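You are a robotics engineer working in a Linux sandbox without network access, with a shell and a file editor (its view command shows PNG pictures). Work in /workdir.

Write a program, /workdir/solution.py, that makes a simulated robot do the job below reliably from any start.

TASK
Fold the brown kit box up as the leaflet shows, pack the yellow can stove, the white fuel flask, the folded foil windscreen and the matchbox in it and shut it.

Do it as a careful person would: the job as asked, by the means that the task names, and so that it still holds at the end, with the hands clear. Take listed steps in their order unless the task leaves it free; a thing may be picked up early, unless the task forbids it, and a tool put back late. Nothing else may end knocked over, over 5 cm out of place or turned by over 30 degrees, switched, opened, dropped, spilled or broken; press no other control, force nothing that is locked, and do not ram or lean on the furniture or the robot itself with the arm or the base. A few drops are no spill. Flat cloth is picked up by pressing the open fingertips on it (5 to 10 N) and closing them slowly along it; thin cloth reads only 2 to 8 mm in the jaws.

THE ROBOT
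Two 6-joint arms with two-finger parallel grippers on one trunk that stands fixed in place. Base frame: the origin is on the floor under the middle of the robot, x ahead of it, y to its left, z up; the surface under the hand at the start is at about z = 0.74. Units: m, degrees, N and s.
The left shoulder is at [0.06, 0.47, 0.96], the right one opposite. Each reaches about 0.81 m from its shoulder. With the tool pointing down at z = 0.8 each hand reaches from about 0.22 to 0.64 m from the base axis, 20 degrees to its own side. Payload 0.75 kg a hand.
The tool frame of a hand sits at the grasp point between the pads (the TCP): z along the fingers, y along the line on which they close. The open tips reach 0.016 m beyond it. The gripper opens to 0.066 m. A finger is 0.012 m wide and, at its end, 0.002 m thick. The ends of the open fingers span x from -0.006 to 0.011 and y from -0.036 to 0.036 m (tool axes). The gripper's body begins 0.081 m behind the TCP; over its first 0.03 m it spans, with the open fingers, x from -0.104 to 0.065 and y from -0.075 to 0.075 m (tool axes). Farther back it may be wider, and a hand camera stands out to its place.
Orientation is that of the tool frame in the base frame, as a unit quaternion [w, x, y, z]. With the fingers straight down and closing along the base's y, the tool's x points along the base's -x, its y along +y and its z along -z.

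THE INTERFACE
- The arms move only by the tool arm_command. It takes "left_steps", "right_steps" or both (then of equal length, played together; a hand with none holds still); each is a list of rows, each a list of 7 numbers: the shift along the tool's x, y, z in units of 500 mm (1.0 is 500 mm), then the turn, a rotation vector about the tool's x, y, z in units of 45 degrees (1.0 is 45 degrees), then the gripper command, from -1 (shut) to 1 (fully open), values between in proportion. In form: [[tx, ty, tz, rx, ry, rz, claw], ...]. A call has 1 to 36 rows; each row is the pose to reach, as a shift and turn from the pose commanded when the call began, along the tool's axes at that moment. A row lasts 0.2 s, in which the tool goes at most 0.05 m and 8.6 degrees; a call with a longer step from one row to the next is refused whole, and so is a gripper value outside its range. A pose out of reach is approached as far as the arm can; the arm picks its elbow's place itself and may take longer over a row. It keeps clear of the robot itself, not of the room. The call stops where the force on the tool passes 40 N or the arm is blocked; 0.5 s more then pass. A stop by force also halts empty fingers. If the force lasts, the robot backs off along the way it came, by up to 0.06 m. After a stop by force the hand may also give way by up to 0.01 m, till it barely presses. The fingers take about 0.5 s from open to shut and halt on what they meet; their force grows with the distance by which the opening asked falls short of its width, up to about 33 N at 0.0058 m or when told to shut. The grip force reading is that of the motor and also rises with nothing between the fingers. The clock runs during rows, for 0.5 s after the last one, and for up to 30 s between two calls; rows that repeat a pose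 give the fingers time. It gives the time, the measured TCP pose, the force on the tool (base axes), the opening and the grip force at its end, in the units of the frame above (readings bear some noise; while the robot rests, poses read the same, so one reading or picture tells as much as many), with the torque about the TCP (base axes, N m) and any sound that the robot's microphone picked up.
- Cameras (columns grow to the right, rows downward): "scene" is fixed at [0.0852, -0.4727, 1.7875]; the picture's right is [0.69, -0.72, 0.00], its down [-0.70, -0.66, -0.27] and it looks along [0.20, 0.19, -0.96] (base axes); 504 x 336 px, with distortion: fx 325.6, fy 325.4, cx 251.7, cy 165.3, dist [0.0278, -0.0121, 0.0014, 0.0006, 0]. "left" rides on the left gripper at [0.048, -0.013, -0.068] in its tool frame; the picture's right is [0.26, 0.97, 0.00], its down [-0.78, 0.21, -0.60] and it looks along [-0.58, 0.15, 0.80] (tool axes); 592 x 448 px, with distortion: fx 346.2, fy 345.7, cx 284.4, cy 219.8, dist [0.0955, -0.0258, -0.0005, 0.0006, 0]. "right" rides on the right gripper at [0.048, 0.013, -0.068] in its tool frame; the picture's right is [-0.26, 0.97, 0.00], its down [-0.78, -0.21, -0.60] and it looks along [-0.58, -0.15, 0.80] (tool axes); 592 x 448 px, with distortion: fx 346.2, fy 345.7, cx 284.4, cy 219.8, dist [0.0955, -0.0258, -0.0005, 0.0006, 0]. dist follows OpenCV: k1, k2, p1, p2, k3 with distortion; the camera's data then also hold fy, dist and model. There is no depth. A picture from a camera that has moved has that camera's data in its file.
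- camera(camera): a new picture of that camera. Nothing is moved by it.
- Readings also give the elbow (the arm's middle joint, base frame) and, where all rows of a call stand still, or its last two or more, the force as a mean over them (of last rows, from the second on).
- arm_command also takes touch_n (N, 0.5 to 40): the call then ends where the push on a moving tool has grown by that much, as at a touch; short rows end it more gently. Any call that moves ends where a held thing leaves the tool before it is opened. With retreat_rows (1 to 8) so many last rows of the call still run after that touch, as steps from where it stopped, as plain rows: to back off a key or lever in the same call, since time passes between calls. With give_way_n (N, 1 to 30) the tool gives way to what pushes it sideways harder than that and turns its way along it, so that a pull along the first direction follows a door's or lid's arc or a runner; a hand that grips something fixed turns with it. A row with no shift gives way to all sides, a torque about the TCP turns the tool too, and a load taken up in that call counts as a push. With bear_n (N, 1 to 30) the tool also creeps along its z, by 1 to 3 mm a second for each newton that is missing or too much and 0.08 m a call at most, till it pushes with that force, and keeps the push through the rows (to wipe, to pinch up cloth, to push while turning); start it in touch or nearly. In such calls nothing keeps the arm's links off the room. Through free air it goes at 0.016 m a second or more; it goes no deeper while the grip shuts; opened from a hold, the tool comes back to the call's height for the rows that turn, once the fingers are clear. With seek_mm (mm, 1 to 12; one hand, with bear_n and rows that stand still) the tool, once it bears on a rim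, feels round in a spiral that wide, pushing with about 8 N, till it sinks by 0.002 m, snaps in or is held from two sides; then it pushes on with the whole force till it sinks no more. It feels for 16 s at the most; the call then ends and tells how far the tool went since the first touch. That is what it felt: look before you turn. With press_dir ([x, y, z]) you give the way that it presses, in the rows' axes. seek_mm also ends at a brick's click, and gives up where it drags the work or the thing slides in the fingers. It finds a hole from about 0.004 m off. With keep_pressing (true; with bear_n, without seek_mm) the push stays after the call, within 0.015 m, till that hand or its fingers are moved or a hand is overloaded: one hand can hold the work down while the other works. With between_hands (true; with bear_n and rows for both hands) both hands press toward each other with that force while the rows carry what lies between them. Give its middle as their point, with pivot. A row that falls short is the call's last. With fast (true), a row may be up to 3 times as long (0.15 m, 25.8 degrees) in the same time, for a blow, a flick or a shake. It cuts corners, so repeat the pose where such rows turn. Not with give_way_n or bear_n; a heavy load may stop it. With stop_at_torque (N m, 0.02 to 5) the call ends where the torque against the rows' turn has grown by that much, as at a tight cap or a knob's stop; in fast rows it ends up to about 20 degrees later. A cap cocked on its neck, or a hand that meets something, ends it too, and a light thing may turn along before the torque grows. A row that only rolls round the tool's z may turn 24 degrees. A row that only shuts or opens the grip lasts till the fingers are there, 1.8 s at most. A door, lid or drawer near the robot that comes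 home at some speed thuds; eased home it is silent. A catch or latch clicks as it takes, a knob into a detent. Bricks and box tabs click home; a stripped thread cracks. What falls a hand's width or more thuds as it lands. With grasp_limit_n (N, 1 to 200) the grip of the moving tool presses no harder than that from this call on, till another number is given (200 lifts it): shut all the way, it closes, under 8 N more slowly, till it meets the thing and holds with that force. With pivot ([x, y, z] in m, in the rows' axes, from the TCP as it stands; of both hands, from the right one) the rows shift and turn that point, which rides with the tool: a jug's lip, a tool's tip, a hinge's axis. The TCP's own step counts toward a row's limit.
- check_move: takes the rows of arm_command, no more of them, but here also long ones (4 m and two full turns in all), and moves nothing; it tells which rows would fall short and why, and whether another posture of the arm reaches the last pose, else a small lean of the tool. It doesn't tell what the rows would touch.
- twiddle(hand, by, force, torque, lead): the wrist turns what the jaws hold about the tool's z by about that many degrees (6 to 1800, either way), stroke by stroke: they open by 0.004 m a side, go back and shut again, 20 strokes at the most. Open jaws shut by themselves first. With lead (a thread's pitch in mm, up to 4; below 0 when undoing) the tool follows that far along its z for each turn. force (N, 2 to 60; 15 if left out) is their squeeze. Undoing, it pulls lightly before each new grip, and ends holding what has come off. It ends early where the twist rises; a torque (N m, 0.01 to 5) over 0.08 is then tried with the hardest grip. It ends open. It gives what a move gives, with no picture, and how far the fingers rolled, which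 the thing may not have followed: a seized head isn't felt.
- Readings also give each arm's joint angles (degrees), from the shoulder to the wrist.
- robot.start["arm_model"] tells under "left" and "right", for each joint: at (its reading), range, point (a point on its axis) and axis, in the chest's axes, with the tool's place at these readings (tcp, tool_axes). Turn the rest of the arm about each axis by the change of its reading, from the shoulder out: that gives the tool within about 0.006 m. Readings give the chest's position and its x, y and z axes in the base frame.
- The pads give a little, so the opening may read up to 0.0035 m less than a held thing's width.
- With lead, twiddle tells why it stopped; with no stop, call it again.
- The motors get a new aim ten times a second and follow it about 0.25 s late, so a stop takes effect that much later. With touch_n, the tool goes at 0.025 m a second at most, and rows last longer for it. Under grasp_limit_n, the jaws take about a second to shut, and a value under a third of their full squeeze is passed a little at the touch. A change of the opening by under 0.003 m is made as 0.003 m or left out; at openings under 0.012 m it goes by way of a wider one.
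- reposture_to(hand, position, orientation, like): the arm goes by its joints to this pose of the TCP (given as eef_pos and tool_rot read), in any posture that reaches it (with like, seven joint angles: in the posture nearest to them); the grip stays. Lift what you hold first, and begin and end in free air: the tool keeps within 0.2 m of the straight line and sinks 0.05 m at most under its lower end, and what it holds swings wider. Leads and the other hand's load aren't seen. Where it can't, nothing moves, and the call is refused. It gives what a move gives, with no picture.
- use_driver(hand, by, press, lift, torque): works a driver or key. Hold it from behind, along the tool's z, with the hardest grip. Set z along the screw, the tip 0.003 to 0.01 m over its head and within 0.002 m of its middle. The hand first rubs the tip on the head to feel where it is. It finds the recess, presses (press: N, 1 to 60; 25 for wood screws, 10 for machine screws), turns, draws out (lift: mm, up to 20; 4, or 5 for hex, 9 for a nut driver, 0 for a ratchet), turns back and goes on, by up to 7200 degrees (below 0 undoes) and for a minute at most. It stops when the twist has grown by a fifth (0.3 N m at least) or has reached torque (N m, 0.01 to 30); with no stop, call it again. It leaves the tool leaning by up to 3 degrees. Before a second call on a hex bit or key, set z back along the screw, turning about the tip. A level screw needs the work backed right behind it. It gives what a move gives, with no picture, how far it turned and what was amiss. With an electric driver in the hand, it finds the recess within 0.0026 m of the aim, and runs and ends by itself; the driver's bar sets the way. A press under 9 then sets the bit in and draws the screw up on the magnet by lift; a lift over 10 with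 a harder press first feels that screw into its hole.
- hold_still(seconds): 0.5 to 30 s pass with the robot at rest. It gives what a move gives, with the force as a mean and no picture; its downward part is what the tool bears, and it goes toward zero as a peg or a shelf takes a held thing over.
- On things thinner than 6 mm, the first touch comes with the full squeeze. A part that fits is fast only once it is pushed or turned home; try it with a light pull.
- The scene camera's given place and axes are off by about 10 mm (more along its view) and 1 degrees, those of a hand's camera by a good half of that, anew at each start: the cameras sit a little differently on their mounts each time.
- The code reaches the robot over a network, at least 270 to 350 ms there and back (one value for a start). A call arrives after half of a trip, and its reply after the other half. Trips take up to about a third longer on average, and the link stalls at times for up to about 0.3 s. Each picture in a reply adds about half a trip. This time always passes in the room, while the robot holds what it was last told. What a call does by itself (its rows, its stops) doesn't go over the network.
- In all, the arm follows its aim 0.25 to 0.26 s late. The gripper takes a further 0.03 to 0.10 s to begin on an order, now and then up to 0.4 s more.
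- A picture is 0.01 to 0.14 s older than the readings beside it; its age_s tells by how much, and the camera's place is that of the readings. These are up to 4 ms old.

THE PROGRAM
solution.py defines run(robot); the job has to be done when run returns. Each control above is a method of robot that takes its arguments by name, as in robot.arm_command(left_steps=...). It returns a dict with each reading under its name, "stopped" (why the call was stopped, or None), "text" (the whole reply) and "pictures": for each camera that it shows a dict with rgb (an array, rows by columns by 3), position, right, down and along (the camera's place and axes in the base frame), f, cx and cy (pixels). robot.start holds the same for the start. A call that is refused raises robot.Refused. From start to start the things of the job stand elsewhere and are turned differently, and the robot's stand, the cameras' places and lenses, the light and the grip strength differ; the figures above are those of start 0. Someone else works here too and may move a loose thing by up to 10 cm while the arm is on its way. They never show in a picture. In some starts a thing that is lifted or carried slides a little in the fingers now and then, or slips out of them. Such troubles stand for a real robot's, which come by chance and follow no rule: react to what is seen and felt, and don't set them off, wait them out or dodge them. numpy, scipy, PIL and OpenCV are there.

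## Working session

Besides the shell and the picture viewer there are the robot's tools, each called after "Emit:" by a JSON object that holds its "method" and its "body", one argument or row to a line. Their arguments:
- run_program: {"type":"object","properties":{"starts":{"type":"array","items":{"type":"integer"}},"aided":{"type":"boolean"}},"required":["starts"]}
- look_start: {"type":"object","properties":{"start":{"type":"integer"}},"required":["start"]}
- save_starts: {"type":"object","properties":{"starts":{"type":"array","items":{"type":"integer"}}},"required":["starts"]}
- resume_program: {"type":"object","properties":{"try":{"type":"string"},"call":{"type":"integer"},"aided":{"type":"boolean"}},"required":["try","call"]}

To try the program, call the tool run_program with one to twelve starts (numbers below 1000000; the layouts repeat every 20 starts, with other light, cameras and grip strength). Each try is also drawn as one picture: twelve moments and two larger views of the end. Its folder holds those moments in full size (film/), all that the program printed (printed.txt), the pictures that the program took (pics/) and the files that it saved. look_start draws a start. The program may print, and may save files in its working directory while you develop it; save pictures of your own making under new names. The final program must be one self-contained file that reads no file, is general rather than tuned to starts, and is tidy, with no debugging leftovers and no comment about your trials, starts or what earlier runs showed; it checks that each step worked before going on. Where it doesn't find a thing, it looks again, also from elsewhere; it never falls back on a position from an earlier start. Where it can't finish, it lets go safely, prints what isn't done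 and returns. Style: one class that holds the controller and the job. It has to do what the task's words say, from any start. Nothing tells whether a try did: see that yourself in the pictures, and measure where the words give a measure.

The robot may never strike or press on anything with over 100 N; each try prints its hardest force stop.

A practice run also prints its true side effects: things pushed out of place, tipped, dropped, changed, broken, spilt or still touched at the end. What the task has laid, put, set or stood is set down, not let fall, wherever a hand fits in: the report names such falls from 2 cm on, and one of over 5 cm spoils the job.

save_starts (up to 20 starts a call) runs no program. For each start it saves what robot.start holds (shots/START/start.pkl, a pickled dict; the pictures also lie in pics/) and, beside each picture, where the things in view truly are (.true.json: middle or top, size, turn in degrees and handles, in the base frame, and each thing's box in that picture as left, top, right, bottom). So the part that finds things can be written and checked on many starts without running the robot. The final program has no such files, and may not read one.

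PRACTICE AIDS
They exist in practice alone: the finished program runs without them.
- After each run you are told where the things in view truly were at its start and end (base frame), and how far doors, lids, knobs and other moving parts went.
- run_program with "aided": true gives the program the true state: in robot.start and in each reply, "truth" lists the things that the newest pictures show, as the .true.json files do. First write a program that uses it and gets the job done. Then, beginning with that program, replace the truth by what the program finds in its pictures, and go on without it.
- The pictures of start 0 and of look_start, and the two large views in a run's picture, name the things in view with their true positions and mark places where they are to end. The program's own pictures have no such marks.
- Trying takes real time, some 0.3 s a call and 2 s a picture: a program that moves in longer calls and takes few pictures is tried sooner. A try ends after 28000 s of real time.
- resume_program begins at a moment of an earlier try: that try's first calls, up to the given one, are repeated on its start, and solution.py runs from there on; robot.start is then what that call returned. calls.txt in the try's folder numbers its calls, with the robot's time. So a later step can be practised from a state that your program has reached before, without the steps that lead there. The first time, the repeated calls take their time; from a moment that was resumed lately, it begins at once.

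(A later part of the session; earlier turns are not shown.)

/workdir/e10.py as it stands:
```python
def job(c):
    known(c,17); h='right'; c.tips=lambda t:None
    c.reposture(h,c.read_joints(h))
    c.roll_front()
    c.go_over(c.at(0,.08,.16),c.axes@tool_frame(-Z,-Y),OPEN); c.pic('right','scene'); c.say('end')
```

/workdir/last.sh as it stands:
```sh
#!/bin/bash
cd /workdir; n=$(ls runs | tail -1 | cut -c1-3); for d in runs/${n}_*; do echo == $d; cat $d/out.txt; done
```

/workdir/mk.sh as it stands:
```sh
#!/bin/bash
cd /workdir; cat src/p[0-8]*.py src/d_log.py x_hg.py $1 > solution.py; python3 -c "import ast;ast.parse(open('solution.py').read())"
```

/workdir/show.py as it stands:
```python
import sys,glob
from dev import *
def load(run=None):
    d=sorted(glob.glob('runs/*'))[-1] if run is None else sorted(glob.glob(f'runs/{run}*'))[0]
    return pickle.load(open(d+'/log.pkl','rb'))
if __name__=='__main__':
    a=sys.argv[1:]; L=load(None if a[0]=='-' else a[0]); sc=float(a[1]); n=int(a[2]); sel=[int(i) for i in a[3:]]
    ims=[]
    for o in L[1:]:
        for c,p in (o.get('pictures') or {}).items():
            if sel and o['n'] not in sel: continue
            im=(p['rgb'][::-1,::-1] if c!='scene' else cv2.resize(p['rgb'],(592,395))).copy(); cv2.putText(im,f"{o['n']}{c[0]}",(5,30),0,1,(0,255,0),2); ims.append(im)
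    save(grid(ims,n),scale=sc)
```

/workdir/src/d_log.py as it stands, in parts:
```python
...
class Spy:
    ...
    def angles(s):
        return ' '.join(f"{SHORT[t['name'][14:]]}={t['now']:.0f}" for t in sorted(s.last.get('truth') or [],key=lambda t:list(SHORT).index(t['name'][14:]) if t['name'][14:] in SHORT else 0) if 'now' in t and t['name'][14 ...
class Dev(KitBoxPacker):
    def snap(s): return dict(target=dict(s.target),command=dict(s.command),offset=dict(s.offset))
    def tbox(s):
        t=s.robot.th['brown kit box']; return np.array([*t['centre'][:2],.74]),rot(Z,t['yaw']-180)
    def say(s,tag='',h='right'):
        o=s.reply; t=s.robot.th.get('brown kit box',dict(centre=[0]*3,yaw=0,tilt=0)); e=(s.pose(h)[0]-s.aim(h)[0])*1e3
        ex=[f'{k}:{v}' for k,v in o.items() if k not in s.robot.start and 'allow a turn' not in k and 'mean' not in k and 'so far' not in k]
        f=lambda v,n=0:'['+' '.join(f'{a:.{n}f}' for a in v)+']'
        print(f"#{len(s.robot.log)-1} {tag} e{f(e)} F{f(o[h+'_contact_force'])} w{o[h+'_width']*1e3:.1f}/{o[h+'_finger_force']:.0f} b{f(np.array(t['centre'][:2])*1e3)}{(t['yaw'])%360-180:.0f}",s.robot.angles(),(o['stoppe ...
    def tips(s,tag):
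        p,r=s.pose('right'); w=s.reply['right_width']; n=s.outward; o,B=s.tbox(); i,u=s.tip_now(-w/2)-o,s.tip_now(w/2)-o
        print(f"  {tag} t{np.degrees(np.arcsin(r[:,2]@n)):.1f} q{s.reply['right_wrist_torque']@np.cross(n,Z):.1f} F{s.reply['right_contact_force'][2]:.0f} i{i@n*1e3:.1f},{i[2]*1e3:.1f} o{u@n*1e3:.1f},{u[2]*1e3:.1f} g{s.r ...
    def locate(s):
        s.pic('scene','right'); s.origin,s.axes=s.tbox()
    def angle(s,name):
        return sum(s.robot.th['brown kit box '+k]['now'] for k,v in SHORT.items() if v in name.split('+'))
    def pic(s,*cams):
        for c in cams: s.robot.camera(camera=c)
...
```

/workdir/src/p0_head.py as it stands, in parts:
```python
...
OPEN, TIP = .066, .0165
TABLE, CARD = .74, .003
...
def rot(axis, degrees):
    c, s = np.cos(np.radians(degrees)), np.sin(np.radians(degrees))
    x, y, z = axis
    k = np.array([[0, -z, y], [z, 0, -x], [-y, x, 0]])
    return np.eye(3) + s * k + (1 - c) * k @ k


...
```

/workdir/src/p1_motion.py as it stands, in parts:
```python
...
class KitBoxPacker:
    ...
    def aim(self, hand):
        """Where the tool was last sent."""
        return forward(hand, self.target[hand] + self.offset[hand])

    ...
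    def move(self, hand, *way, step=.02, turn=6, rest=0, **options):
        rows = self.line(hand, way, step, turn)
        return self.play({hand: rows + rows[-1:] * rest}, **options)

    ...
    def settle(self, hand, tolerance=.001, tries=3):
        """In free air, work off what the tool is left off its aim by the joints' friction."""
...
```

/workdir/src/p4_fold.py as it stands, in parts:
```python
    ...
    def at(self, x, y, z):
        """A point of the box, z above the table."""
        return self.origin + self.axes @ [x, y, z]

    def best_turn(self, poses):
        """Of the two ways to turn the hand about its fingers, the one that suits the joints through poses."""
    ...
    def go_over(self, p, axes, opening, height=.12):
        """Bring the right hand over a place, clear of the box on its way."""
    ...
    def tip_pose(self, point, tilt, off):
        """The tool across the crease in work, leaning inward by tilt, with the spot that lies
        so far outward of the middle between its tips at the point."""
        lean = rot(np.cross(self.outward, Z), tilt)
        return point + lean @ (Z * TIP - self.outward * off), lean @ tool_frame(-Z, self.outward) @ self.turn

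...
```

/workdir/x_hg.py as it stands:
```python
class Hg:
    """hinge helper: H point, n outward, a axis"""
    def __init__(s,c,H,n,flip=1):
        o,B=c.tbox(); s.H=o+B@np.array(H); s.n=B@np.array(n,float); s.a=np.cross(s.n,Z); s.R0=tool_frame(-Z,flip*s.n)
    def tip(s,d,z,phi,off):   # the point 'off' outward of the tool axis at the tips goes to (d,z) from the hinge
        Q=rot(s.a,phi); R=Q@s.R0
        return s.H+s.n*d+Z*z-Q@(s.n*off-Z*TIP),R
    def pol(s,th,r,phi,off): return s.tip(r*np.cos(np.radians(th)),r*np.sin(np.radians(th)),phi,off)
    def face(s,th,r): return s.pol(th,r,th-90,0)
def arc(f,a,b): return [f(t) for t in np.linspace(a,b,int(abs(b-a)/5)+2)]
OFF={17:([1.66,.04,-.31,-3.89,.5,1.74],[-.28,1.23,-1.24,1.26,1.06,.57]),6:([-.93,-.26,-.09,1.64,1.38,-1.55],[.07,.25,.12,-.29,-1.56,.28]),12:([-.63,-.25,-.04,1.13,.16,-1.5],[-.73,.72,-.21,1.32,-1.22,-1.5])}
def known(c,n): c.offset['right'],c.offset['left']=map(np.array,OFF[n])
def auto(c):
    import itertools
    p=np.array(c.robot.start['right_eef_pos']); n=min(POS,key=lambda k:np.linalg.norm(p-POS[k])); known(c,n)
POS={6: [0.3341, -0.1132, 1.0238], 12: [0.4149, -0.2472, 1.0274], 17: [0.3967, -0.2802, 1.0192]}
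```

View /workdir/v/a.png

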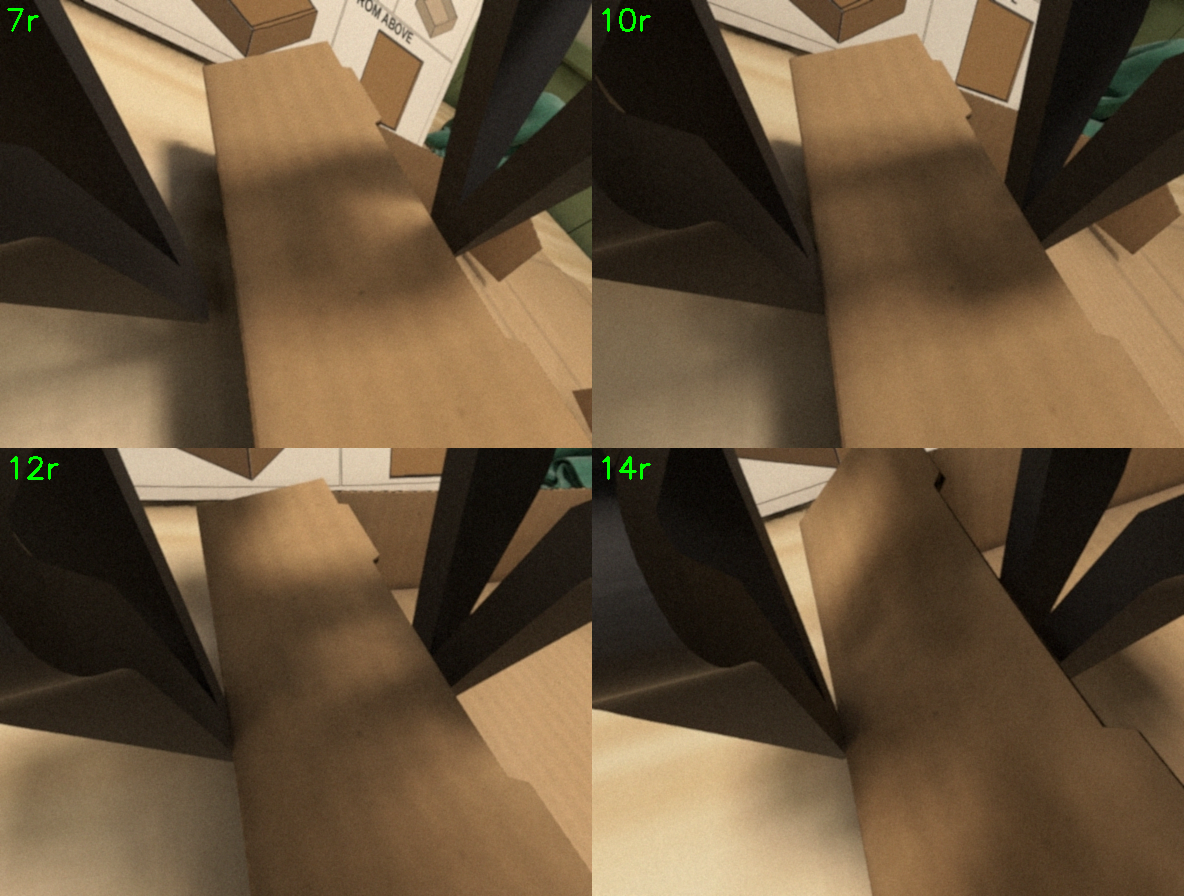

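```bash
cd /workdir; cat > src/p5_front.py <<'EOF'

    def roll_front(self):
        """Take the inner wall by its two edges, carry it over the ears and down, and squeeze it home."""
        def ray(degrees):
            return self.outward * np.cos(np.radians(degrees)) + Z * np.sin(np.radians(degrees))

        def pose(angle, back=0):
            """The hand that holds the inner wall at that angle, the width between its fingers and its push."""
            stand = min(wall + (angle - inner) * .55, 90)
            tilt = np.interp(angle, [inner, 205, 215, 240], [inner - 186, 19, 16, 0])
            apex = hinge + .0595 * ray(stand) + Z * np.interp(angle, [inner, 165, 195, 210], [0, .005, .005, 0])
            edge = apex + .05 * ray(angle)
            wide = (apex - edge) @ ray(tilt) + CARD
            middle = edge + ray(tilt) * wide / 2 + ray(tilt - 90) * (.01 - back)
            return (*self.tip_pose(middle, tilt, 0), wide - .012, -Z * np.interp(angle, [200, 212], [0, 6]))

        self.locate()
        self.outward, hinge = self.axes[:, 1], self.at(0, .0965, CARD / 2)
        wall, inner = self.angle('F'), self.angle('F+T+I')
        way = np.linspace(inner, 242, 27)
        self.turn = np.eye(3)
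        self.turn = self.best_turn([pose(angle)[:2] for angle in way])
        self.go_over(*pose(inner, .04)[:2], OPEN, height=.15)
        self.move('right', pose(inner, .04)[:2], pose(inner)[:2], rest=1)
        self.settle('right')
        self.pic('right')
        self.move('right', pose(inner), grasp_limit_n=10, rest=4)
        self.say(' gripped')
        for part in np.array_split(way, 9):
            self.move('right', *[pose(angle) for angle in part], step=.006, turn=3, rest=1, grasp_limit_n=10 if part[0] < 200 else 6)
            self.say(f' to {part[-1].round()}')
            self.pic('right')
        self.move('right', (None, None, 0), grasp_limit_n=200, rest=4)
        self.say(' squeezed')
        self.pic('right')
        self.move('right', (None, None, .04, np.zeros(3)), rest=2)
        self.say(' opened')
        self.move('right', (self.aim('right')[0] + Z * .1,))
EOF
./mk.sh e10.py
```

```text
(no output)
```

Emit:
{"method": "resume_program", "body": {
  "try": "042_start17",
  "call": 483,
  "aided": true
}}

```text
start 17: the program ran to its end; ended at 1024 s after 35 calls; force stops 0; side effects: none; picture: runs/044_start17/film.png
truly, at the start (base frame, m): brown kit box middle [0.409, -0.329, 0.741], turned -179.0 degrees; yellow can stove middle [0.402, -0.044, 0.772], turned 110.0 degrees; brown kit box inside top [0.409, -0.331, 0.743], turned -179.0 degrees; white fuel flask middle [0.473, 0.025, 0.761], turned 110.0 degrees; folded foil windscreen middle [0.553, 0.054, 0.758], turned 110.0 degrees; matchbox middle [0.373, 0.036, 0.757], turned -160.0 degrees; brown kit box front wall middle [0.407, -0.206, 0.741], turned to -0.0 degrees (shut 90.0, open 0.0); brown kit box wall top middle [0.406, -0.176, 0.741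], turned to -0.0 degrees (shut 90.0, open 0.0); brown kit box right side middle [0.286, -0.331, 0.741], turned to 0.0 degrees (shut 90.0, open 0.0); brown kit box inner wall middle [0.405, -0.146, 0.741], turned to -0.0 degrees (shut 90.0, open 0.0); brown kit box right front ear middle [0.284, -0.209, 0.741], turned to -0.0 degrees (shut 90.0, open 0.0); brown kit box left side middle [0.532, -0.326, 0.741], turned to 0.0 degrees (shut 90.0, open 0.0); brown kit box left front ear middle [0.53, -0.204, 0.741], turned to -0.0 degrees (shut 90.0, open 0.0); brown kit box back wall middle [0.412, -0.452, 0.741], turned to -0.0 degrees (shut 90.0, open 0.0); brown kit box right back ear middle [0.289, -0.454, 0.741], turned to 0.0 degrees (shut 90.0, open 0.0); brown kit box left back ear middle [0.535, -0.449, 0.741], turned to 0.0 degrees (shut 90.0, open 0.0)
truly, at the end (base frame, m): brown kit box middle [0.423, -0.457, 0.742], turned 179.0 degrees; yellow can stove middle [0.402, -0.044, 0.772], turned 110.0 degrees; brown kit box inside top [0.423, -0.459, 0.743], turned 179.0 degrees; white fuel flask middle [0.473, 0.025, 0.761], turned 110.0 degrees; folded foil windscreen middle [0.553, 0.054, 0.758], turned 110.0 degrees; matchbox middle [0.373, 0.036, 0.757], turned -160.0 degrees; brown kit box inner wall middle [0.426, -0.329, 0.797], turned to 92.5 degrees (shut 90.0, open 0.0); brown kit box wall top middle [0.426, -0.315, 0.774], turned to 1.0 degrees (shut 90.0, open 0.0); brown kit box front wall middle [0.425, -0.339, 0.757], turned to 35.6 degrees (shut 90.0, open 0.0); brown kit box right front ear middle [0.356, -0.359, 0.769], turned to 81.8 degrees (shut 90.0, open 0.0); brown kit box right side middle [0.325, -0.455, 0.768], turned to 87.0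 degrees (shut 90.0, open 0.0); brown kit box left side middle [0.522, -0.459, 0.768], turned to 86.0 degrees (shut 90.0, open 0.0); brown kit box left back ear middle [0.491, -0.556, 0.77], turned to 81.2 degrees (shut 90.0, open 0.0); brown kit box back wall middle [0.421, -0.581, 0.742], turned to -0.1 degrees (shut 90.0, open 0.0); box leaflet middle [0.719, -0.344, 0.873], turned -87.0 degrees; kit goods board middle [0.468, 0.023, 0.75], turned 110.0 degrees
truly, parts that move: brown kit box front wall turns from 90 (shut) to 0 (open) degrees: -0 at the start, -0 to 82.2 on the way, 35.6 at the end; brown kit box wall top turns from 90 (shut) to 0 (open) degrees: -0 at the start, -0.4 to 3.9 on the way, 1 at the end; brown kit box right side turns from 90 (shut) to 0 (open) degrees: 0 at the start, 0 to 91.1 on the way, 87 at the end; brown kit box inner wall turns from 90 (shut) to 0 (open) degrees: -0 at the start, -0 to 108.5 on the way, 92.5 at the end; brown kit box right front ear turns from 90 (shut) to 0 (open) degrees: -0 at the start, -0 to 81.8 on the way, 81.8 at the end; brown kit box left side turns from 90 (shut) to 0 (open) degrees: 0 at the start, 0 to 92 on the way, 86 at the end; brown kit box left front ear turns from 90 (shut) to 0 (open) degrees: -0 at the start, -0 to -0 on the way, -0 at the end; brown kit box back wall turns from 90 (shut) to 0 (open) degrees: -0 at the start, -0.1 to 1.5 on the way, -0.1 at the end
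```

```bash
cd /workdir; ./last.sh; python3 show.py - .6 4
```

```text
== runs/044_start17
#8  gripped e[-1 -3 -2] F[0 0 1] w48.8/7 b[423 -421]-1 F=34 I=104 SR=82 SL=81 eRB=81 eLB=81 
#9  to 147.0 e[-2 -1 -5] F[7 7 -6] w48.5/9 b[422 -420]-1 F=40 I=106 
#11  to 159.0 e[-2 -1 -5] F[6 6 -5] w48.3/9 b[422 -419]-1 F=48 T=2 I=108 
#13  to 171.0 e[-1 -2 -4] F[7 5 -4] w48.3/9 b[423 -417]-1 F=59 
#15  to 183.0 e[-2 -1 -4] F[8 4 -4] w48.3/9 b[423 -413]-1 F=71 SR=84 SL=84 
#17  to 194.0 e[-1 -2 -3] F[8 3 -3] w48.3/10 b[423 -410]-1 F=82 SR=91 SL=91 B=2 
#19  to 206.0 e[-3 1 -4] F[4 2 3] w47.6/9 b[422 -416]0 SR=90 
#21  to 218.0 e[0 0 0] F[-2 -0 -1] w38.4/0 b[422 -456]-1 F=48 I=93 SL=88 stopped in r stopped in row 4 (right hand):the held thing left the tool; the commanded pose is now the measured one
#23  to 230.0 e[4 1 5] F[-8 -2 10] w29.4/8 b[423 -458]-1 F=42 
#25  to 242.0 e[4 2 9] F[-3 -1 18] w29.9/8 b[423 -458]-1 F=34 T=4 
#27  squeezed e[5 2 9] F[-8 -3 18] w29.4/31 b[423 -457]-1  
#29  opened e[5 3 4] F[-4 -2 3] w40.7/0 b[423 -457]-1 F=27 SR=88 
#35 end e[0 0 0] F[1 1 3] w66.0/0 b[423 -457]-1 F=36 SR=87 SL=86 eRF=82 
```

View /workdir/v/a.png

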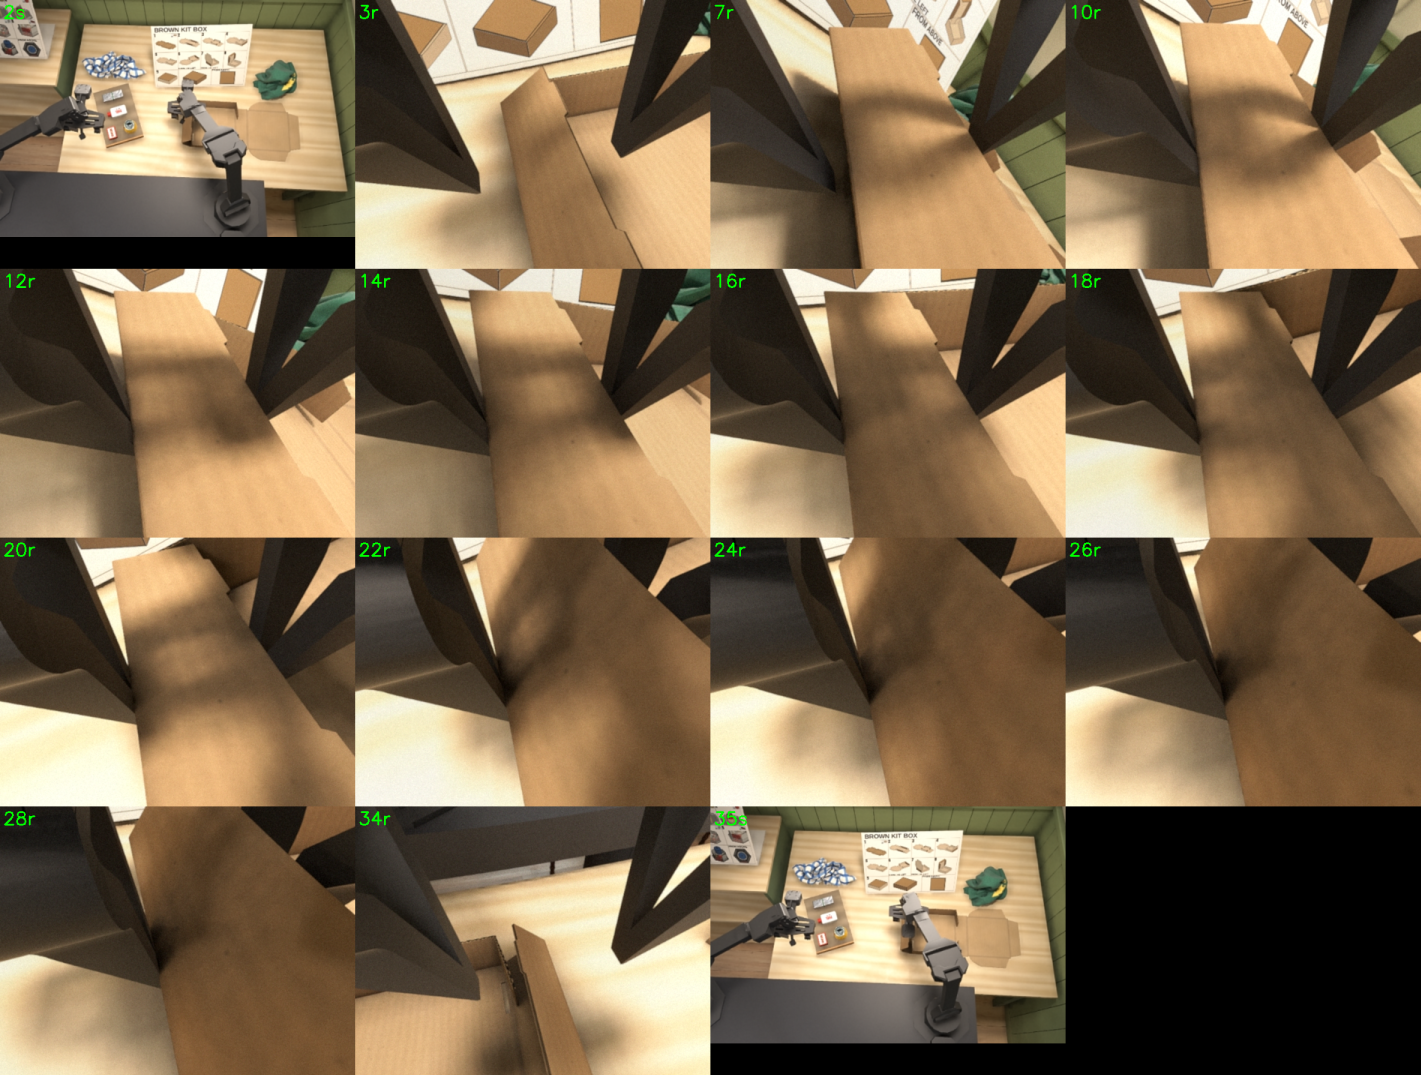

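```bash
cd /workdir; grep -E " (I|T)=" runs/042_start17/out.txt | cut -c1-110 | sed -e 's/e\[[^]]*\]//' | head -60; python3 - <<'EOF'
from show import *
L=load('044')
for o in L:
    if o['n'] in (15,17,19,20):
        print(o['n'],[(t['name'][14:],t['now'],t['centre']) for t in o['truth'] if 'now' in t and ('ear' in t['name'] or 'wall' in t['name'])], [ (t['tilt'],t['centre']) for t in o['truth'] if t['name']=='brown kit box'])
EOF
```

```text
#353  to 15 tilt 13 w 56  F[7 5 24] w55.2/8 b[424 -406]1 T=6 I=9 
#354  to 30 tilt 27 w 55  F[2 2 27] w55.0/10 b[424 -406]1 T=12 I=17 
#355  to 45 tilt 40 w 55  F[-4 -4 39] w54.3/9 b[424 -406]1 T=14 I=29 
#358  released  F[-0 -0 -5] w65.5/0 b[423 -407]1 I=14 
#370  to 34 tilt 15 w 61  F[5 4 20] w59.8/8 b[424 -412]1 T=6 I=26 
#371  to 48 tilt 27 w 59  F[-0 2 29] w58.2/8 b[424 -412]1 T=10 I=36 
#372  to 63 tilt 38 w 57  F[-4 -2 33] w54.3/7 b[424 -412]1 I=48 
#375  released  F[1 -1 -4] w66.0/0 b[423 -417]1 I=27 
#397  to 48 tilt 15 w 57  F[3 3 19] w55.7/9 b[417 -399]0 T=4 I=43 
#398  to 67 tilt 29 w 53  F[-4 -2 33] w51.3/8 b[417 -399]0 T=7 I=59 
#399  to 87 tilt 42 w 47  F[-4 -2 26] w39.3/0 b[417 -399]0 T=11 I=82 
#400  to 107 tilt 42 w 34  F[1 5 13] w28.5/0 b[417 -399]0 T=9 I=97 
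#401  to 126 tilt 42 w 17  F[-1 6 17] w12.6/0 b[417 -400]0 I=114 
#402  to 141 tilt 42 w 12  F[1 6 16] w8.3/2 b[417 -400]0 T=7 I=125 
#405  released  F[1 -0 -5] w66.0/0 b[418 -406]-1 I=74 
#415  to 96 tilt 31 w 58  F[-2 -1 21] w54.3/0 b[418 -413]-1 T=3 I=93 
#416  to 116 tilt 42 w 46  F[-0 -2 18] w40.9/0 b[418 -412]-1 T=6 I=112 
#417  to 135 tilt 42 w 31  F[-2 2 16] w26.9/0 b[418 -412]-1 I=129 
#418  to 150 tilt 42 w 24  F[-1 3 15] w20.0/0 b[418 -412]-1 I=142 
#419  to 165 tilt 42 w 16  F[-1 -1 2] w12.0/3 b[418 -412]-1 T=7 I=154 stopped in r stopped in row 4 (r
#422  released  F[1 -0 -5] w65.8/0 b[420 -417]-1 I=92 
#445  to 16 tilt 13 w 64  F[2 4 21] w62.8/9 b[422 -397]-1 F=13 T=2 I=94 
#446  to 31 tilt 27 w 63  F[-4 2 30] w61.9/8 b[422 -397]-1 F=26 I=99 
#447  to 45 tilt 40 w 63  F[-2 -0 6] w60.5/8 b[422 -397]-1 F=37 T=4 I=102 stopped in r stopped in row 
#450  released  F[0 -1 -5] w63.9/0 b[423 -404]-1 F=11 T=2 I=92 
#505  to 102 tilt 37 w 44  F[-1 2 25] w39.3/1 b[422 -400]-1 F=100 T=6 I=76 SR=76 SL=74 eLF=139 
15 [('inner wall', 108.2, [0.424, -0.324, 0.802]), ('wall top', 1.7, [0.425, -0.299, 0.8]), ('front wall', 70.9, [0.425, -0.308, 0.771]), ('left back ear', 81.3, [0.491, -0.512, 0.771]), ('back wall', 1.3, [0.42, -0.536, 0.741])] [(1, [0.423, -0.413, 0.744])]
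17 [('inner wall', 108.1, [0.425, -0.332, 0.8]), ('wall top', 1.8, [0.425, -0.307, 0.803]), ('front wall', 81.7, [0.425, -0.31, 0.773]), ('left back ear', 81.3, [0.488, -0.509, 0.767]), ('back wall', 1.5, [0.421, -0.533, 0.741])] [(1, [0.423, -0.41, 0.744])]
19 [('inner wall', 108.0, [0.423, -0.337, 0.795]), ('wall top', 2.2, [0.423, -0.312, 0.798]), ('front wall', 82.2, [0.423, -0.316, 0.768]), ('left back ear', 81.3, [0.488, -0.514, 0.767]), ('back wall', 0.0, [0.421, -0.539, 0.741])] [(0, [0.422, -0.416, 0.741])]
20 [('inner wall', 108.0, [0.423, -0.337, 0.795]), ('wall top', 2.2, [0.423, -0.312, 0.798]), ('front wall', 82.2, [0.423, -0.316, 0.768]), ('left back ear', 81.3, [0.488, -0.514, 0.767]), ('back wall', 0.0, [0.421, -0.539, 0.741])] [(0, [0.422, -0.416, 0.741])]
```

```bash
cd /workdir
cat > src/p5_front.py <<'EOF'

    def roll_front(self):
        """Take the inner wall by its two edges, carry it over the ears and down, and squeeze it home."""
        def ray(degrees):
            return self.outward * np.cos(np.radians(degrees)) + Z * np.sin(np.radians(degrees))

        def pose(stand, angle, tilt, push=0, back=0):
            """The hand that holds the inner wall at that angle, the width between its fingers and its push."""
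            apex = hinge + .0595 * ray(stand)
            edge = apex + .05 * ray(angle)
            wide = (apex - edge) @ ray(tilt) + CARD
            middle = edge + ray(tilt) * (wide / 2 + slip[0]) + ray(tilt - 90) * (.01 - back + slip[1])
            return (*self.tip_pose(middle, tilt, 0), wide - .012, -Z * push)

        def carry(first, last, parts, **options):
            for part in np.array_split(np.linspace(first, last, 3 * parts + 1)[1:], parts):
                self.move('right', *[pose(*row) for row in part], step=.006, turn=3, rest=1, **options)
                self.say(f' to {part[-1].round()}')
            self.pic('right')

        self.locate()
        self.outward, hinge, slip = self.axes[:, 1], self.at(0, .0965, CARD / 2), np.zeros(2)
        wall, inner = self.angle('F'), self.angle('F+T+I')
        keys = [(wall, inner, inner - 186, 0), (72, 181, -5, 0), (73, 181, -5, 7), (86, 178, -8, 7), (88, 205, 19, 6), (90, 242, 0, 6)]
        self.turn = np.eye(3)
        self.turn = self.best_turn([pose(*row)[:2] for a, b in zip(keys, keys[1:]) for row in np.linspace(a, b, 5)])
        self.go_over(*pose(*keys[0], .04)[:2], OPEN, height=.15)
        self.move('right', pose(*keys[0], .04)[:2], pose(*keys[0])[:2], rest=1)
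        self.settle('right')
        self.say(' there')
        self.pic('right')
        self.move('right', pose(*keys[0]), grasp_limit_n=12, rest=4)
        self.say(' gripped')
        self.locate()
        hinge = self.at(0, .0965, CARD / 2)
        keys[0] = (self.angle('F'), self.angle('F+T+I'), *keys[0][2:])
        miss = self.pose('right')[0] - pose(*keys[0])[0]
        slip[:] = miss @ ray(keys[0][2]), miss @ ray(keys[0][2] - 90)
        self.say(f' slip {slip.round(4)}')
        carry(keys[0], keys[1], 3)
        hinge += self.outward * ((self.tbox()[0] - self.origin) @ self.outward)
        carry(keys[1], keys[2], 1)
        carry(keys[2], keys[3], 2)
        carry(keys[3], keys[4], 3)
        carry(keys[4], keys[5], 4, grasp_limit_n=6)
        self.move('right', (None, None, 0), grasp_limit_n=200, rest=4)
        self.say(' squeezed')
        self.pic('right')
        self.move('right', (None, None, .04, np.zeros(3)), rest=2)
        self.say(' opened')
        self.move('right', (self.aim('right')[0] + Z * .1,))
EOF
./mk.sh e10.py
```

```text
(no output)
```

Emit:
{"method": "resume_program", "body": {
  "try": "042_start17",
  "call": 483,
  "aided": true
}}

```text
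start 17: the program ran to its end; ended at 1030 s after 40 calls; force stops 0; side effects: none; picture: runs/045_start17/film.png
truly, at the start (base frame, m): brown kit box middle [0.409, -0.329, 0.741], turned -179.0 degrees; yellow can stove middle [0.402, -0.044, 0.772], turned 110.0 degrees; brown kit box inside top [0.409, -0.331, 0.743], turned -179.0 degrees; white fuel flask middle [0.473, 0.025, 0.761], turned 110.0 degrees; folded foil windscreen middle [0.553, 0.054, 0.758], turned 110.0 degrees; matchbox middle [0.373, 0.036, 0.757], turned -160.0 degrees; brown kit box front wall middle [0.407, -0.206, 0.741], turned to -0.0 degrees (shut 90.0, open 0.0); brown kit box wall top middle [0.406, -0.176, 0.741], turned to -0.0 degrees (shut 90.0, open 0.0); brown kit box right side middle [0.286, -0.331, 0.741], turned to 0.0 degrees (shut 90.0, open 0.0); brown kit box inner wall middle [0.405, -0.146, 0.741], turned to -0.0 degrees (shut 90.0, open 0.0); brown kit box right front ear middle [0.284, -0.209, 0.741], turned to -0.0 degrees (shut 90.0, open 0.0); brown kit box left side middle [0.532, -0.326, 0.741], turned to 0.0 degrees (shut 90.0, open 0.0); brown kit box left front ear middle [0.53, -0.204, 0.741], turned to -0.0 degrees (shut 90.0, open 0.0); brown kit box back wall middle [0.412, -0.452, 0.741], turned to -0.0 degrees (shut 90.0, open 0.0); brown kit box right back ear middle [0.289, -0.454, 0.741], turned to 0.0 degrees (shut 90.0, open 0.0); brown kit box left back ear middle [0.535, -0.449, 0.741], turned to 0.0 degrees (shut 90.0, open 0.0)
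truly, at the end (base frame, m): brown kit box middle [0.423, -0.465, 0.742], turned 179.0 degrees; yellow can stove middle [0.402, -0.044, 0.772], turned 110.0 degrees; brown kit box inside top [0.423, -0.467, 0.743], turned 179.0 degrees; white fuel flask middle [0.473, 0.025, 0.761], turned 110.0 degrees; folded foil windscreen middle [0.553, 0.054, 0.758], turned 110.0 degrees; matchbox middle [0.373, 0.036, 0.757], turned -160.0 degrees; brown kit box inner wall middle [0.426, -0.337, 0.796], turned to 92.6 degrees (shut 90.0, open 0.0); brown kit box wall top middle [0.426, -0.323, 0.774], turned to 1.2 degrees (shut 90.0, open 0.0); brown kit box front wall middle [0.426, -0.347, 0.757], turned to 35.3 degrees (shut 90.0, open 0.0); brown kit box right front ear middle [0.356, -0.367, 0.769], turned to 82.0 degrees (shut 90.0, open 0.0); brown kit box right side middle [0.325, -0.463, 0.768], turned to 87.2 degrees (shut 90.0, open 0.0); brown kit box left side middle [0.521, -0.467, 0.768], turned to 86.3 degrees (shut 90.0, open 0.0); brown kit box right back ear middle [0.352, -0.562, 0.769], turned to 81.2 degrees (shut 90.0, open 0.0); brown kit box left back ear middle [0.49, -0.565, 0.77], turned to 81.2 degrees (shut 90.0, open 0.0); box leaflet middle [0.719, -0.344, 0.873], turned -87.0 degrees; brown kit box back wall middle [0.421, -0.589, 0.742], turned to -0.1 degrees (shut 90.0, open 0.0)
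truly, parts that move: brown kit box front wall turns from 90 (shut) to 0 (open) degrees: -0 at the start, -0 to 45.7 on the way, 35.3 at the end; brown kit box wall top turns from 90 (shut) to 0 (open) degrees: -0 at the start, -1.7 to 3.1 on the way, 1.2 at the end; brown kit box right side turns from 90 (shut) to 0 (open) degrees: 0 at the start, 0 to 91.4 on the way, 87.2 at the end; brown kit box inner wall turns from 90 (shut) to 0 (open) degrees: -0 at the start, -0 to 116.1 on the way, 92.6 at the end; brown kit box right front ear turns from 90 (shut) to 0 (open) degrees: -0 at the start, -0 to 82 on the way, 82 at the end; brown kit box left side turns from 90 (shut) to 0 (open) degrees: 0 at the start, 0 to 91.4 on the way, 86.3 at the end; brown kit box left front ear turns from 90 (shut) to 0 (open) degrees: -0 at the start, -0 to 107.1 on the way, 80.7 at the end; brown kit box back wall turns from 90 (shut) to 0 (open) degrees: -0 at the start, -0.1 to 0.5 on the way, -0.1 at the end
```

```bash
cd /workdir; ./last.sh; python3 show.py - .55 4
```

```text
== runs/045_start17
#9  there e[-1 0 -3] F[0 0 -5] w65.8/0 b[423 -415]-1 F=46 I=92 SR=82 SL=81 eLB=81 
#11  gripped e[1 3 -1] F[7 6 -0] w50.1/9 b[424 -416]-1 F=39 T=-2 I=100 eRB=81 
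#13  slip [-0.0029 -0.001 ] e[1 3 -1] F[7 6 -0] w50.1/9 b[424 -416]-1 eLF=79 
#14  to [ 50. 152. -33.   0.] e[-2 1 -4] F[8 6 -1] w49.5/9 b[423 -420]-1 I=107 
#15  to [ 61. 166. -19.   0.] e[-2 1 -3] F[8 4 1] w49.2/10 b[423 -422]-1 I=109 eLF=86 
#16  to [ 72. 181.  -5.   0.] e[-2 0 -1] F[8 3 -0] w49.2/10 b[423 -420]-1 SR=83 SL=83 eLF=107 
#18  to [ 73. 181.  -5.   7.] e[-3 3 -2] F[2 2 0] w49.2/10 b[422 -422]0  
#20  to [ 80. 180.  -6.   7.] e[-5 0 -4] F[3 2 -0] w49.2/10 b[419 -434]-1 eLF=102 
#21  to [ 86. 178.  -8.   7.] e[-6 1 -6] F[6 3 0] w49.2/10 b[418 -441]-1 eLF=99 
#23  to [ 87. 187.   1.   7.] e[-5 -1 -5] F[6 2 0] w49.0/10 b[419 -441]-1 T=2 I=115 SR=90 SL=90 eLF=100 
#24  to [ 87. 196.  10.   6.] e[-5 -0 -4] F[2 2 -0] w48.5/10 b[420 -441]-1 I=116 SR=91 SL=91 eLF=96 
#25  to [ 88. 205.  19.   6.] e[-4 1 -4] F[-0 2 6] w47.1/10 b[420 -441]-1 eLF=89 
#27  to [ 88. 214.  14.   6.] e[0 0 0] F[-2 -1 -2] w37.5/0 b[422 -463]-1 I=93 SR=88 SL=88 eLF=85 stopped in r stopped in row 4 (right hand):the held thing left the tool; the commanded pose is now the measured one
#28  to [ 89. 224.  10.   6.] e[2 -2 1] F[-8 -2 2] w33.4/0 b[422 -465]-1  
#29  to [ 90. 233.   5.   6.] e[4 -0 5] F[-8 -4 14] w29.2/5 b[423 -466]-1 eLF=84 
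#30  to [ 90. 242.   0.   6.] e[4 0 9] F[-9 -4 18] w29.7/6 b[423 -466]-1 eLF=82 
#32  squeezed e[4 0 9] F[-10 -4 20] w28.3/33 b[423 -466]-1  
#34  opened e[4 1 3] F[-3 -1 2] w40.5/0 b[423 -465]-1 eLF=80 
#40 end e[0 0 0] F[1 1 3] w66.0/0 b[423 -465]-1 F=35 SR=87 SL=86 eRF=82 
```

```bash
cd /workdir; python3 - <<'EOF'
from show import *
L=load('045')
for o in L[9:28]:
    if o['call']=='camera': continue
    T={t['name'][14:]:t for t in o['truth'] if t['name'].startswith('brown')}
    b=T['']; i=T.get('inner wall'); t=T.get('wall top')
    u=(t['centre'][1]-b['centre'][1])-.0965; z=t['centre'][2]-.7415-2*(b['centre'][2]-.7415)
    print(o['n'],'box',b['centre'],b['tilt'],'T',t['centre'],'F~%.0f'%np.degrees(np.arctan2(z,u)),'I',i['now'],i['centre'],np.round(o['right_eef_pos'],4))
EOF
```

```text
9 box [0.423, -0.415, 0.742] 0 T [0.427, -0.279, 0.782] F~45 I 92.2 [0.426, -0.296, 0.802] [ 0.418  -0.2965  0.7924]
11 box [0.424, -0.416, 0.742] 0 T [0.427, -0.275, 0.779] F~39 I 99.8 [0.427, -0.292, 0.798] [ 0.4203 -0.2932  0.794 ]
14 box [0.423, -0.42, 0.742] 0 T [0.425, -0.283, 0.783] F~45 I 107.2 [0.425, -0.304, 0.798] [ 0.4186 -0.3039  0.7951]
15 box [0.423, -0.422, 0.742] 1 T [0.425, -0.293, 0.79] F~56 I 109.0 [0.424, -0.316, 0.799] [ 0.4203 -0.3159  0.7984]
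16 box [0.423, -0.42, 0.742] 0 T [0.425, -0.303, 0.794] F~68 I 108.7 [0.425, -0.328, 0.798] [ 0.4232 -0.3281  0.7997]
18 box [0.422, -0.422, 0.741] 0 T [0.423, -0.306, 0.794] F~70 I 108.9 [0.423, -0.331, 0.798] [ 0.4219 -0.3304  0.7994]
20 box [0.419, -0.434, 0.742] 0 T [0.421, -0.315, 0.794] F~66 I 109.6 [0.421, -0.34, 0.798] [ 0.4193 -0.3396  0.7994]
21 box [0.418, -0.441, 0.742] 0 T [0.42, -0.321, 0.793] F~65 I 109.8 [0.42, -0.346, 0.798] [ 0.4179 -0.3452  0.799 ]
23 box [0.419, -0.441, 0.741] 0 T [0.421, -0.324, 0.794] F~69 I 114.6 [0.42, -0.349, 0.795] [ 0.4209 -0.3485  0.797 ]
24 box [0.42, -0.441, 0.742] 0 T [0.421, -0.325, 0.795] F~70 I 116.0 [0.421, -0.35, 0.794] [ 0.4234 -0.3497  0.795 ]
25 box [0.42, -0.441, 0.741] 0 T [0.421, -0.325, 0.795] F~70 I 116.1 [0.421, -0.35, 0.794] [ 0.4263 -0.3492  0.7925]
27 box [0.422, -0.463, 0.742] 0 T [0.423, -0.329, 0.784] F~48 I 92.9 [0.423, -0.348, 0.802] [ 0.4277 -0.3471  0.7824]
```

View /workdir/v/a.png

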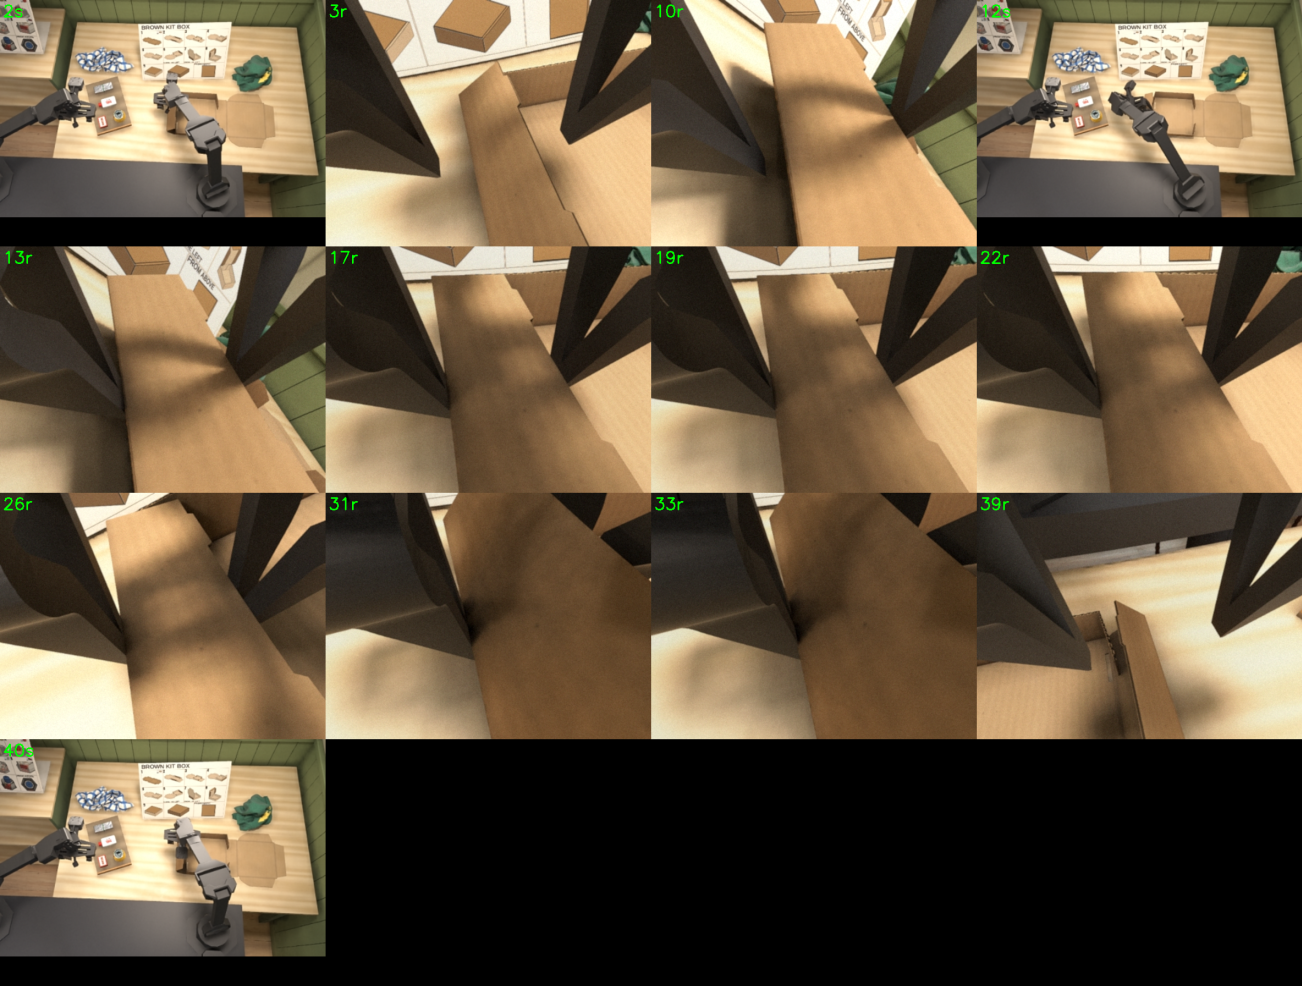

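```bash
cd /workdir; python3 - <<'EOF'
s=open('src/p5_front.py').read()
s=s.replace("def pose(stand, angle, tilt, push=0, back=0):","def pose(stand, angle, tilt, push=0, lift=0, back=0):")
s=s.replace("apex = hinge + .0595 * ray(stand)\n","apex = hinge + .0595 * ray(stand) + Z * lift\n")
a=s.index("        keys = ["); b=s.index("        self.turn = np.eye(3)")
s=s[:a]+"""        keys = [(wall, inner, inner - 186, 0, 0), (62, 168, -18, 0, .008), (83, 193, 7, 0, .008), (83, 191, 5, 9, 0),
                (87, 175, -11, 9, 0), (88, 205, 19, 7, 0), (90, 242, 0, 7, 0)]
"""+s[b:]
a=s.index("        carry(keys[0], keys[1], 3)"); b=s.index("        self.move('right', (None, None, 0), grasp_limit_n=200")
s=s[:a]+"""        carry(keys[0], keys[1], 2)
        carry(keys[1], keys[2], 2)
        self.locate()
        hinge = self.at(0, .0965, CARD / 2)
        hinge += self.outward * ((self.pose('right')[0] - pose(*keys[2])[0]) @ self.outward)
        carry(keys[2], keys[3], 1)
        for _ in range(3):
            sunk = (self.pose('right')[0] - pose(*keys[3])[0])[2]
            if sunk > -.0015:
                break
            hinge[2] += sunk
            self.move('right', pose(*keys[3]), rest=1)
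            self.say(' lower')
        carry(keys[3], keys[4], 2)
        carry(keys[4], keys[5], 3)
        carry(keys[5], keys[6], 4, grasp_limit_n=6)
"""+s[b:]
s=s.replace("""        self.locate()
        hinge = self.at(0, .0965, CARD / 2)
        hinge += self.outward * ((self.pose('right')[0] - pose(*keys[2])[0]) @ self.outward)
""","")
s=s.replace("""                self.say(f' to {part[-1].round()}')
            self.pic('right')""","""                self.pic('right')
                self.say(f' to {part[-1].round()}')""")
open('src/p5_front.py','w').write(s)
s=open('src/d_log.py').read()
s=s.replace("s.robot.angles(),(o['stopped'] or '')[:12],*ex,","s.robot.angles(),s.robot.wall(),(o['stopped'] or '')[:12],*ex,")
s=s.replace("class Dev(","""    def wall(s):
        T={t['name'][14:]:t for t in s.last.get('truth') or [] if t['name'].startswith('brown')}
        if 'front wall' in T or 'wall top' not in T or '' not in T: return ''
        b=T['']; t=T['wall top']; d=rot(Z,180-b['yaw'])@(np.array(t['centre'])-b['centre'])
        return 'F~%.0f z%.0f'%(np.degrees(np.arctan2(d[2]-(b['centre'][2]-.7415),d[1]-.0965)),(b['centre'][2]-.7415)*2e3)
class Dev(""")
open('src/d_log.py','w').write(s)
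EOF
./mk.sh e10.py
```

```text
(no output)
```

Emit:
{"method": "resume_program", "body": {
  "try": "042_start17",
  "call": 483,
  "aided": true
}}

```text
start 17: the program ran to its end; ended at 1044 s after 51 calls; force stops 0; side effects: none; picture: runs/046_start17/film.png
truly, at the start (base frame, m): brown kit box middle [0.409, -0.329, 0.741], turned -179.0 degrees; yellow can stove middle [0.402, -0.044, 0.772], turned 110.0 degrees; brown kit box inside top [0.409, -0.331, 0.743], turned -179.0 degrees; white fuel flask middle [0.473, 0.025, 0.761], turned 110.0 degrees; folded foil windscreen middle [0.553, 0.054, 0.758], turned 110.0 degrees; matchbox middle [0.373, 0.036, 0.757], turned -160.0 degrees; brown kit box front wall middle [0.407, -0.206, 0.741], turned to -0.0 degrees (shut 90.0, open 0.0); brown kit box wall top middle [0.406, -0.176, 0.741], turned to -0.0 degrees (shut 90.0, open 0.0); brown kit box right side middle [0.286, -0.331, 0.741], turned to 0.0 degrees (shut 90.0, open 0.0); brown kit box inner wall middle [0.405, -0.146, 0.741], turned to -0.0 degrees (shut 90.0, open 0.0); brown kit box right front ear middle [0.284, -0.209, 0.741], turned to -0.0 degrees (shut 90.0, open 0.0); brown kit box left side middle [0.532, -0.326, 0.741], turned to 0.0 degrees (shut 90.0, open 0.0); brown kit box left front ear middle [0.53, -0.204, 0.741], turned to -0.0 degrees (shut 90.0, open 0.0); brown kit box back wall middle [0.412, -0.452, 0.741], turned to -0.0 degrees (shut 90.0, open 0.0); brown kit box right back ear middle [0.289, -0.454, 0.741], turned to 0.0 degrees (shut 90.0, open 0.0); brown kit box left back ear middle [0.535, -0.449, 0.741], turned to 0.0 degrees (shut 90.0, open 0.0)
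truly, at the end (base frame, m): brown kit box middle [0.423, -0.468, 0.742], turned 179.0 degrees; yellow can stove middle [0.402, -0.044, 0.772], turned 110.0 degrees; brown kit box inside top [0.423, -0.47, 0.743], turned 179.0 degrees; white fuel flask middle [0.473, 0.025, 0.761], turned 110.0 degrees; folded foil windscreen middle [0.553, 0.054, 0.758], turned 110.0 degrees; matchbox middle [0.373, 0.036, 0.757], turned -160.0 degrees; brown kit box inner wall middle [0.425, -0.337, 0.795], turned to 92.5 degrees (shut 90.0, open 0.0); brown kit box wall top middle [0.426, -0.324, 0.773], turned to 1.0 degrees (shut 90.0, open 0.0); brown kit box front wall middle [0.425, -0.349, 0.756], turned to 33.4 degrees (shut 90.0, open 0.0); brown kit box right front ear middle [0.356, -0.369, 0.77], turned to 80.6 degrees (shut 90.0, open 0.0); brown kit box right side middle [0.325, -0.466, 0.768], turned to 86.6 degrees (shut 90.0, open 0.0); brown kit box left side middle [0.522, -0.469, 0.768], turned to 86.3 degrees (shut 90.0, open 0.0); brown kit box right back ear middle [0.353, -0.564, 0.77], turned to 81.2 degrees (shut 90.0, open 0.0); brown kit box left back ear middle [0.491, -0.567, 0.77], turned to 81.2 degrees (shut 90.0, open 0.0); box leaflet middle [0.719, -0.344, 0.873], turned -87.0 degrees; brown kit box back wall middle [0.421, -0.591, 0.742], turned to -0.2 degrees (shut 90.0, open 0.0)
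truly, parts that move: brown kit box front wall turns from 90 (shut) to 0 (open) degrees: -0 at the start, -0 to 79.5 on the way, 33.4 at the end; brown kit box wall top turns from 90 (shut) to 0 (open) degrees: -0 at the start, -1.4 to 4 on the way, 1 at the end; brown kit box right side turns from 90 (shut) to 0 (open) degrees: 0 at the start, 0 to 90.3 on the way, 86.6 at the end; brown kit box inner wall turns from 90 (shut) to 0 (open) degrees: -0 at the start, -0 to 115.9 on the way, 92.5 at the end; brown kit box right front ear turns from 90 (shut) to 0 (open) degrees: -0 at the start, -0 to 80.6 on the way, 80.6 at the end; brown kit box left side turns from 90 (shut) to 0 (open) degrees: 0 at the start, 0 to 90.3 on the way, 86.3 at the end; brown kit box left front ear turns from 90 (shut) to 0 (open) degrees: -0 at the start, -0 to 120.8 on the way, 80.1 at the end; brown kit box back wall turns from 90 (shut) to 0 (open) degrees: -0 at the start, -0.4 to 2.8 on the way, -0.2 at the end
```

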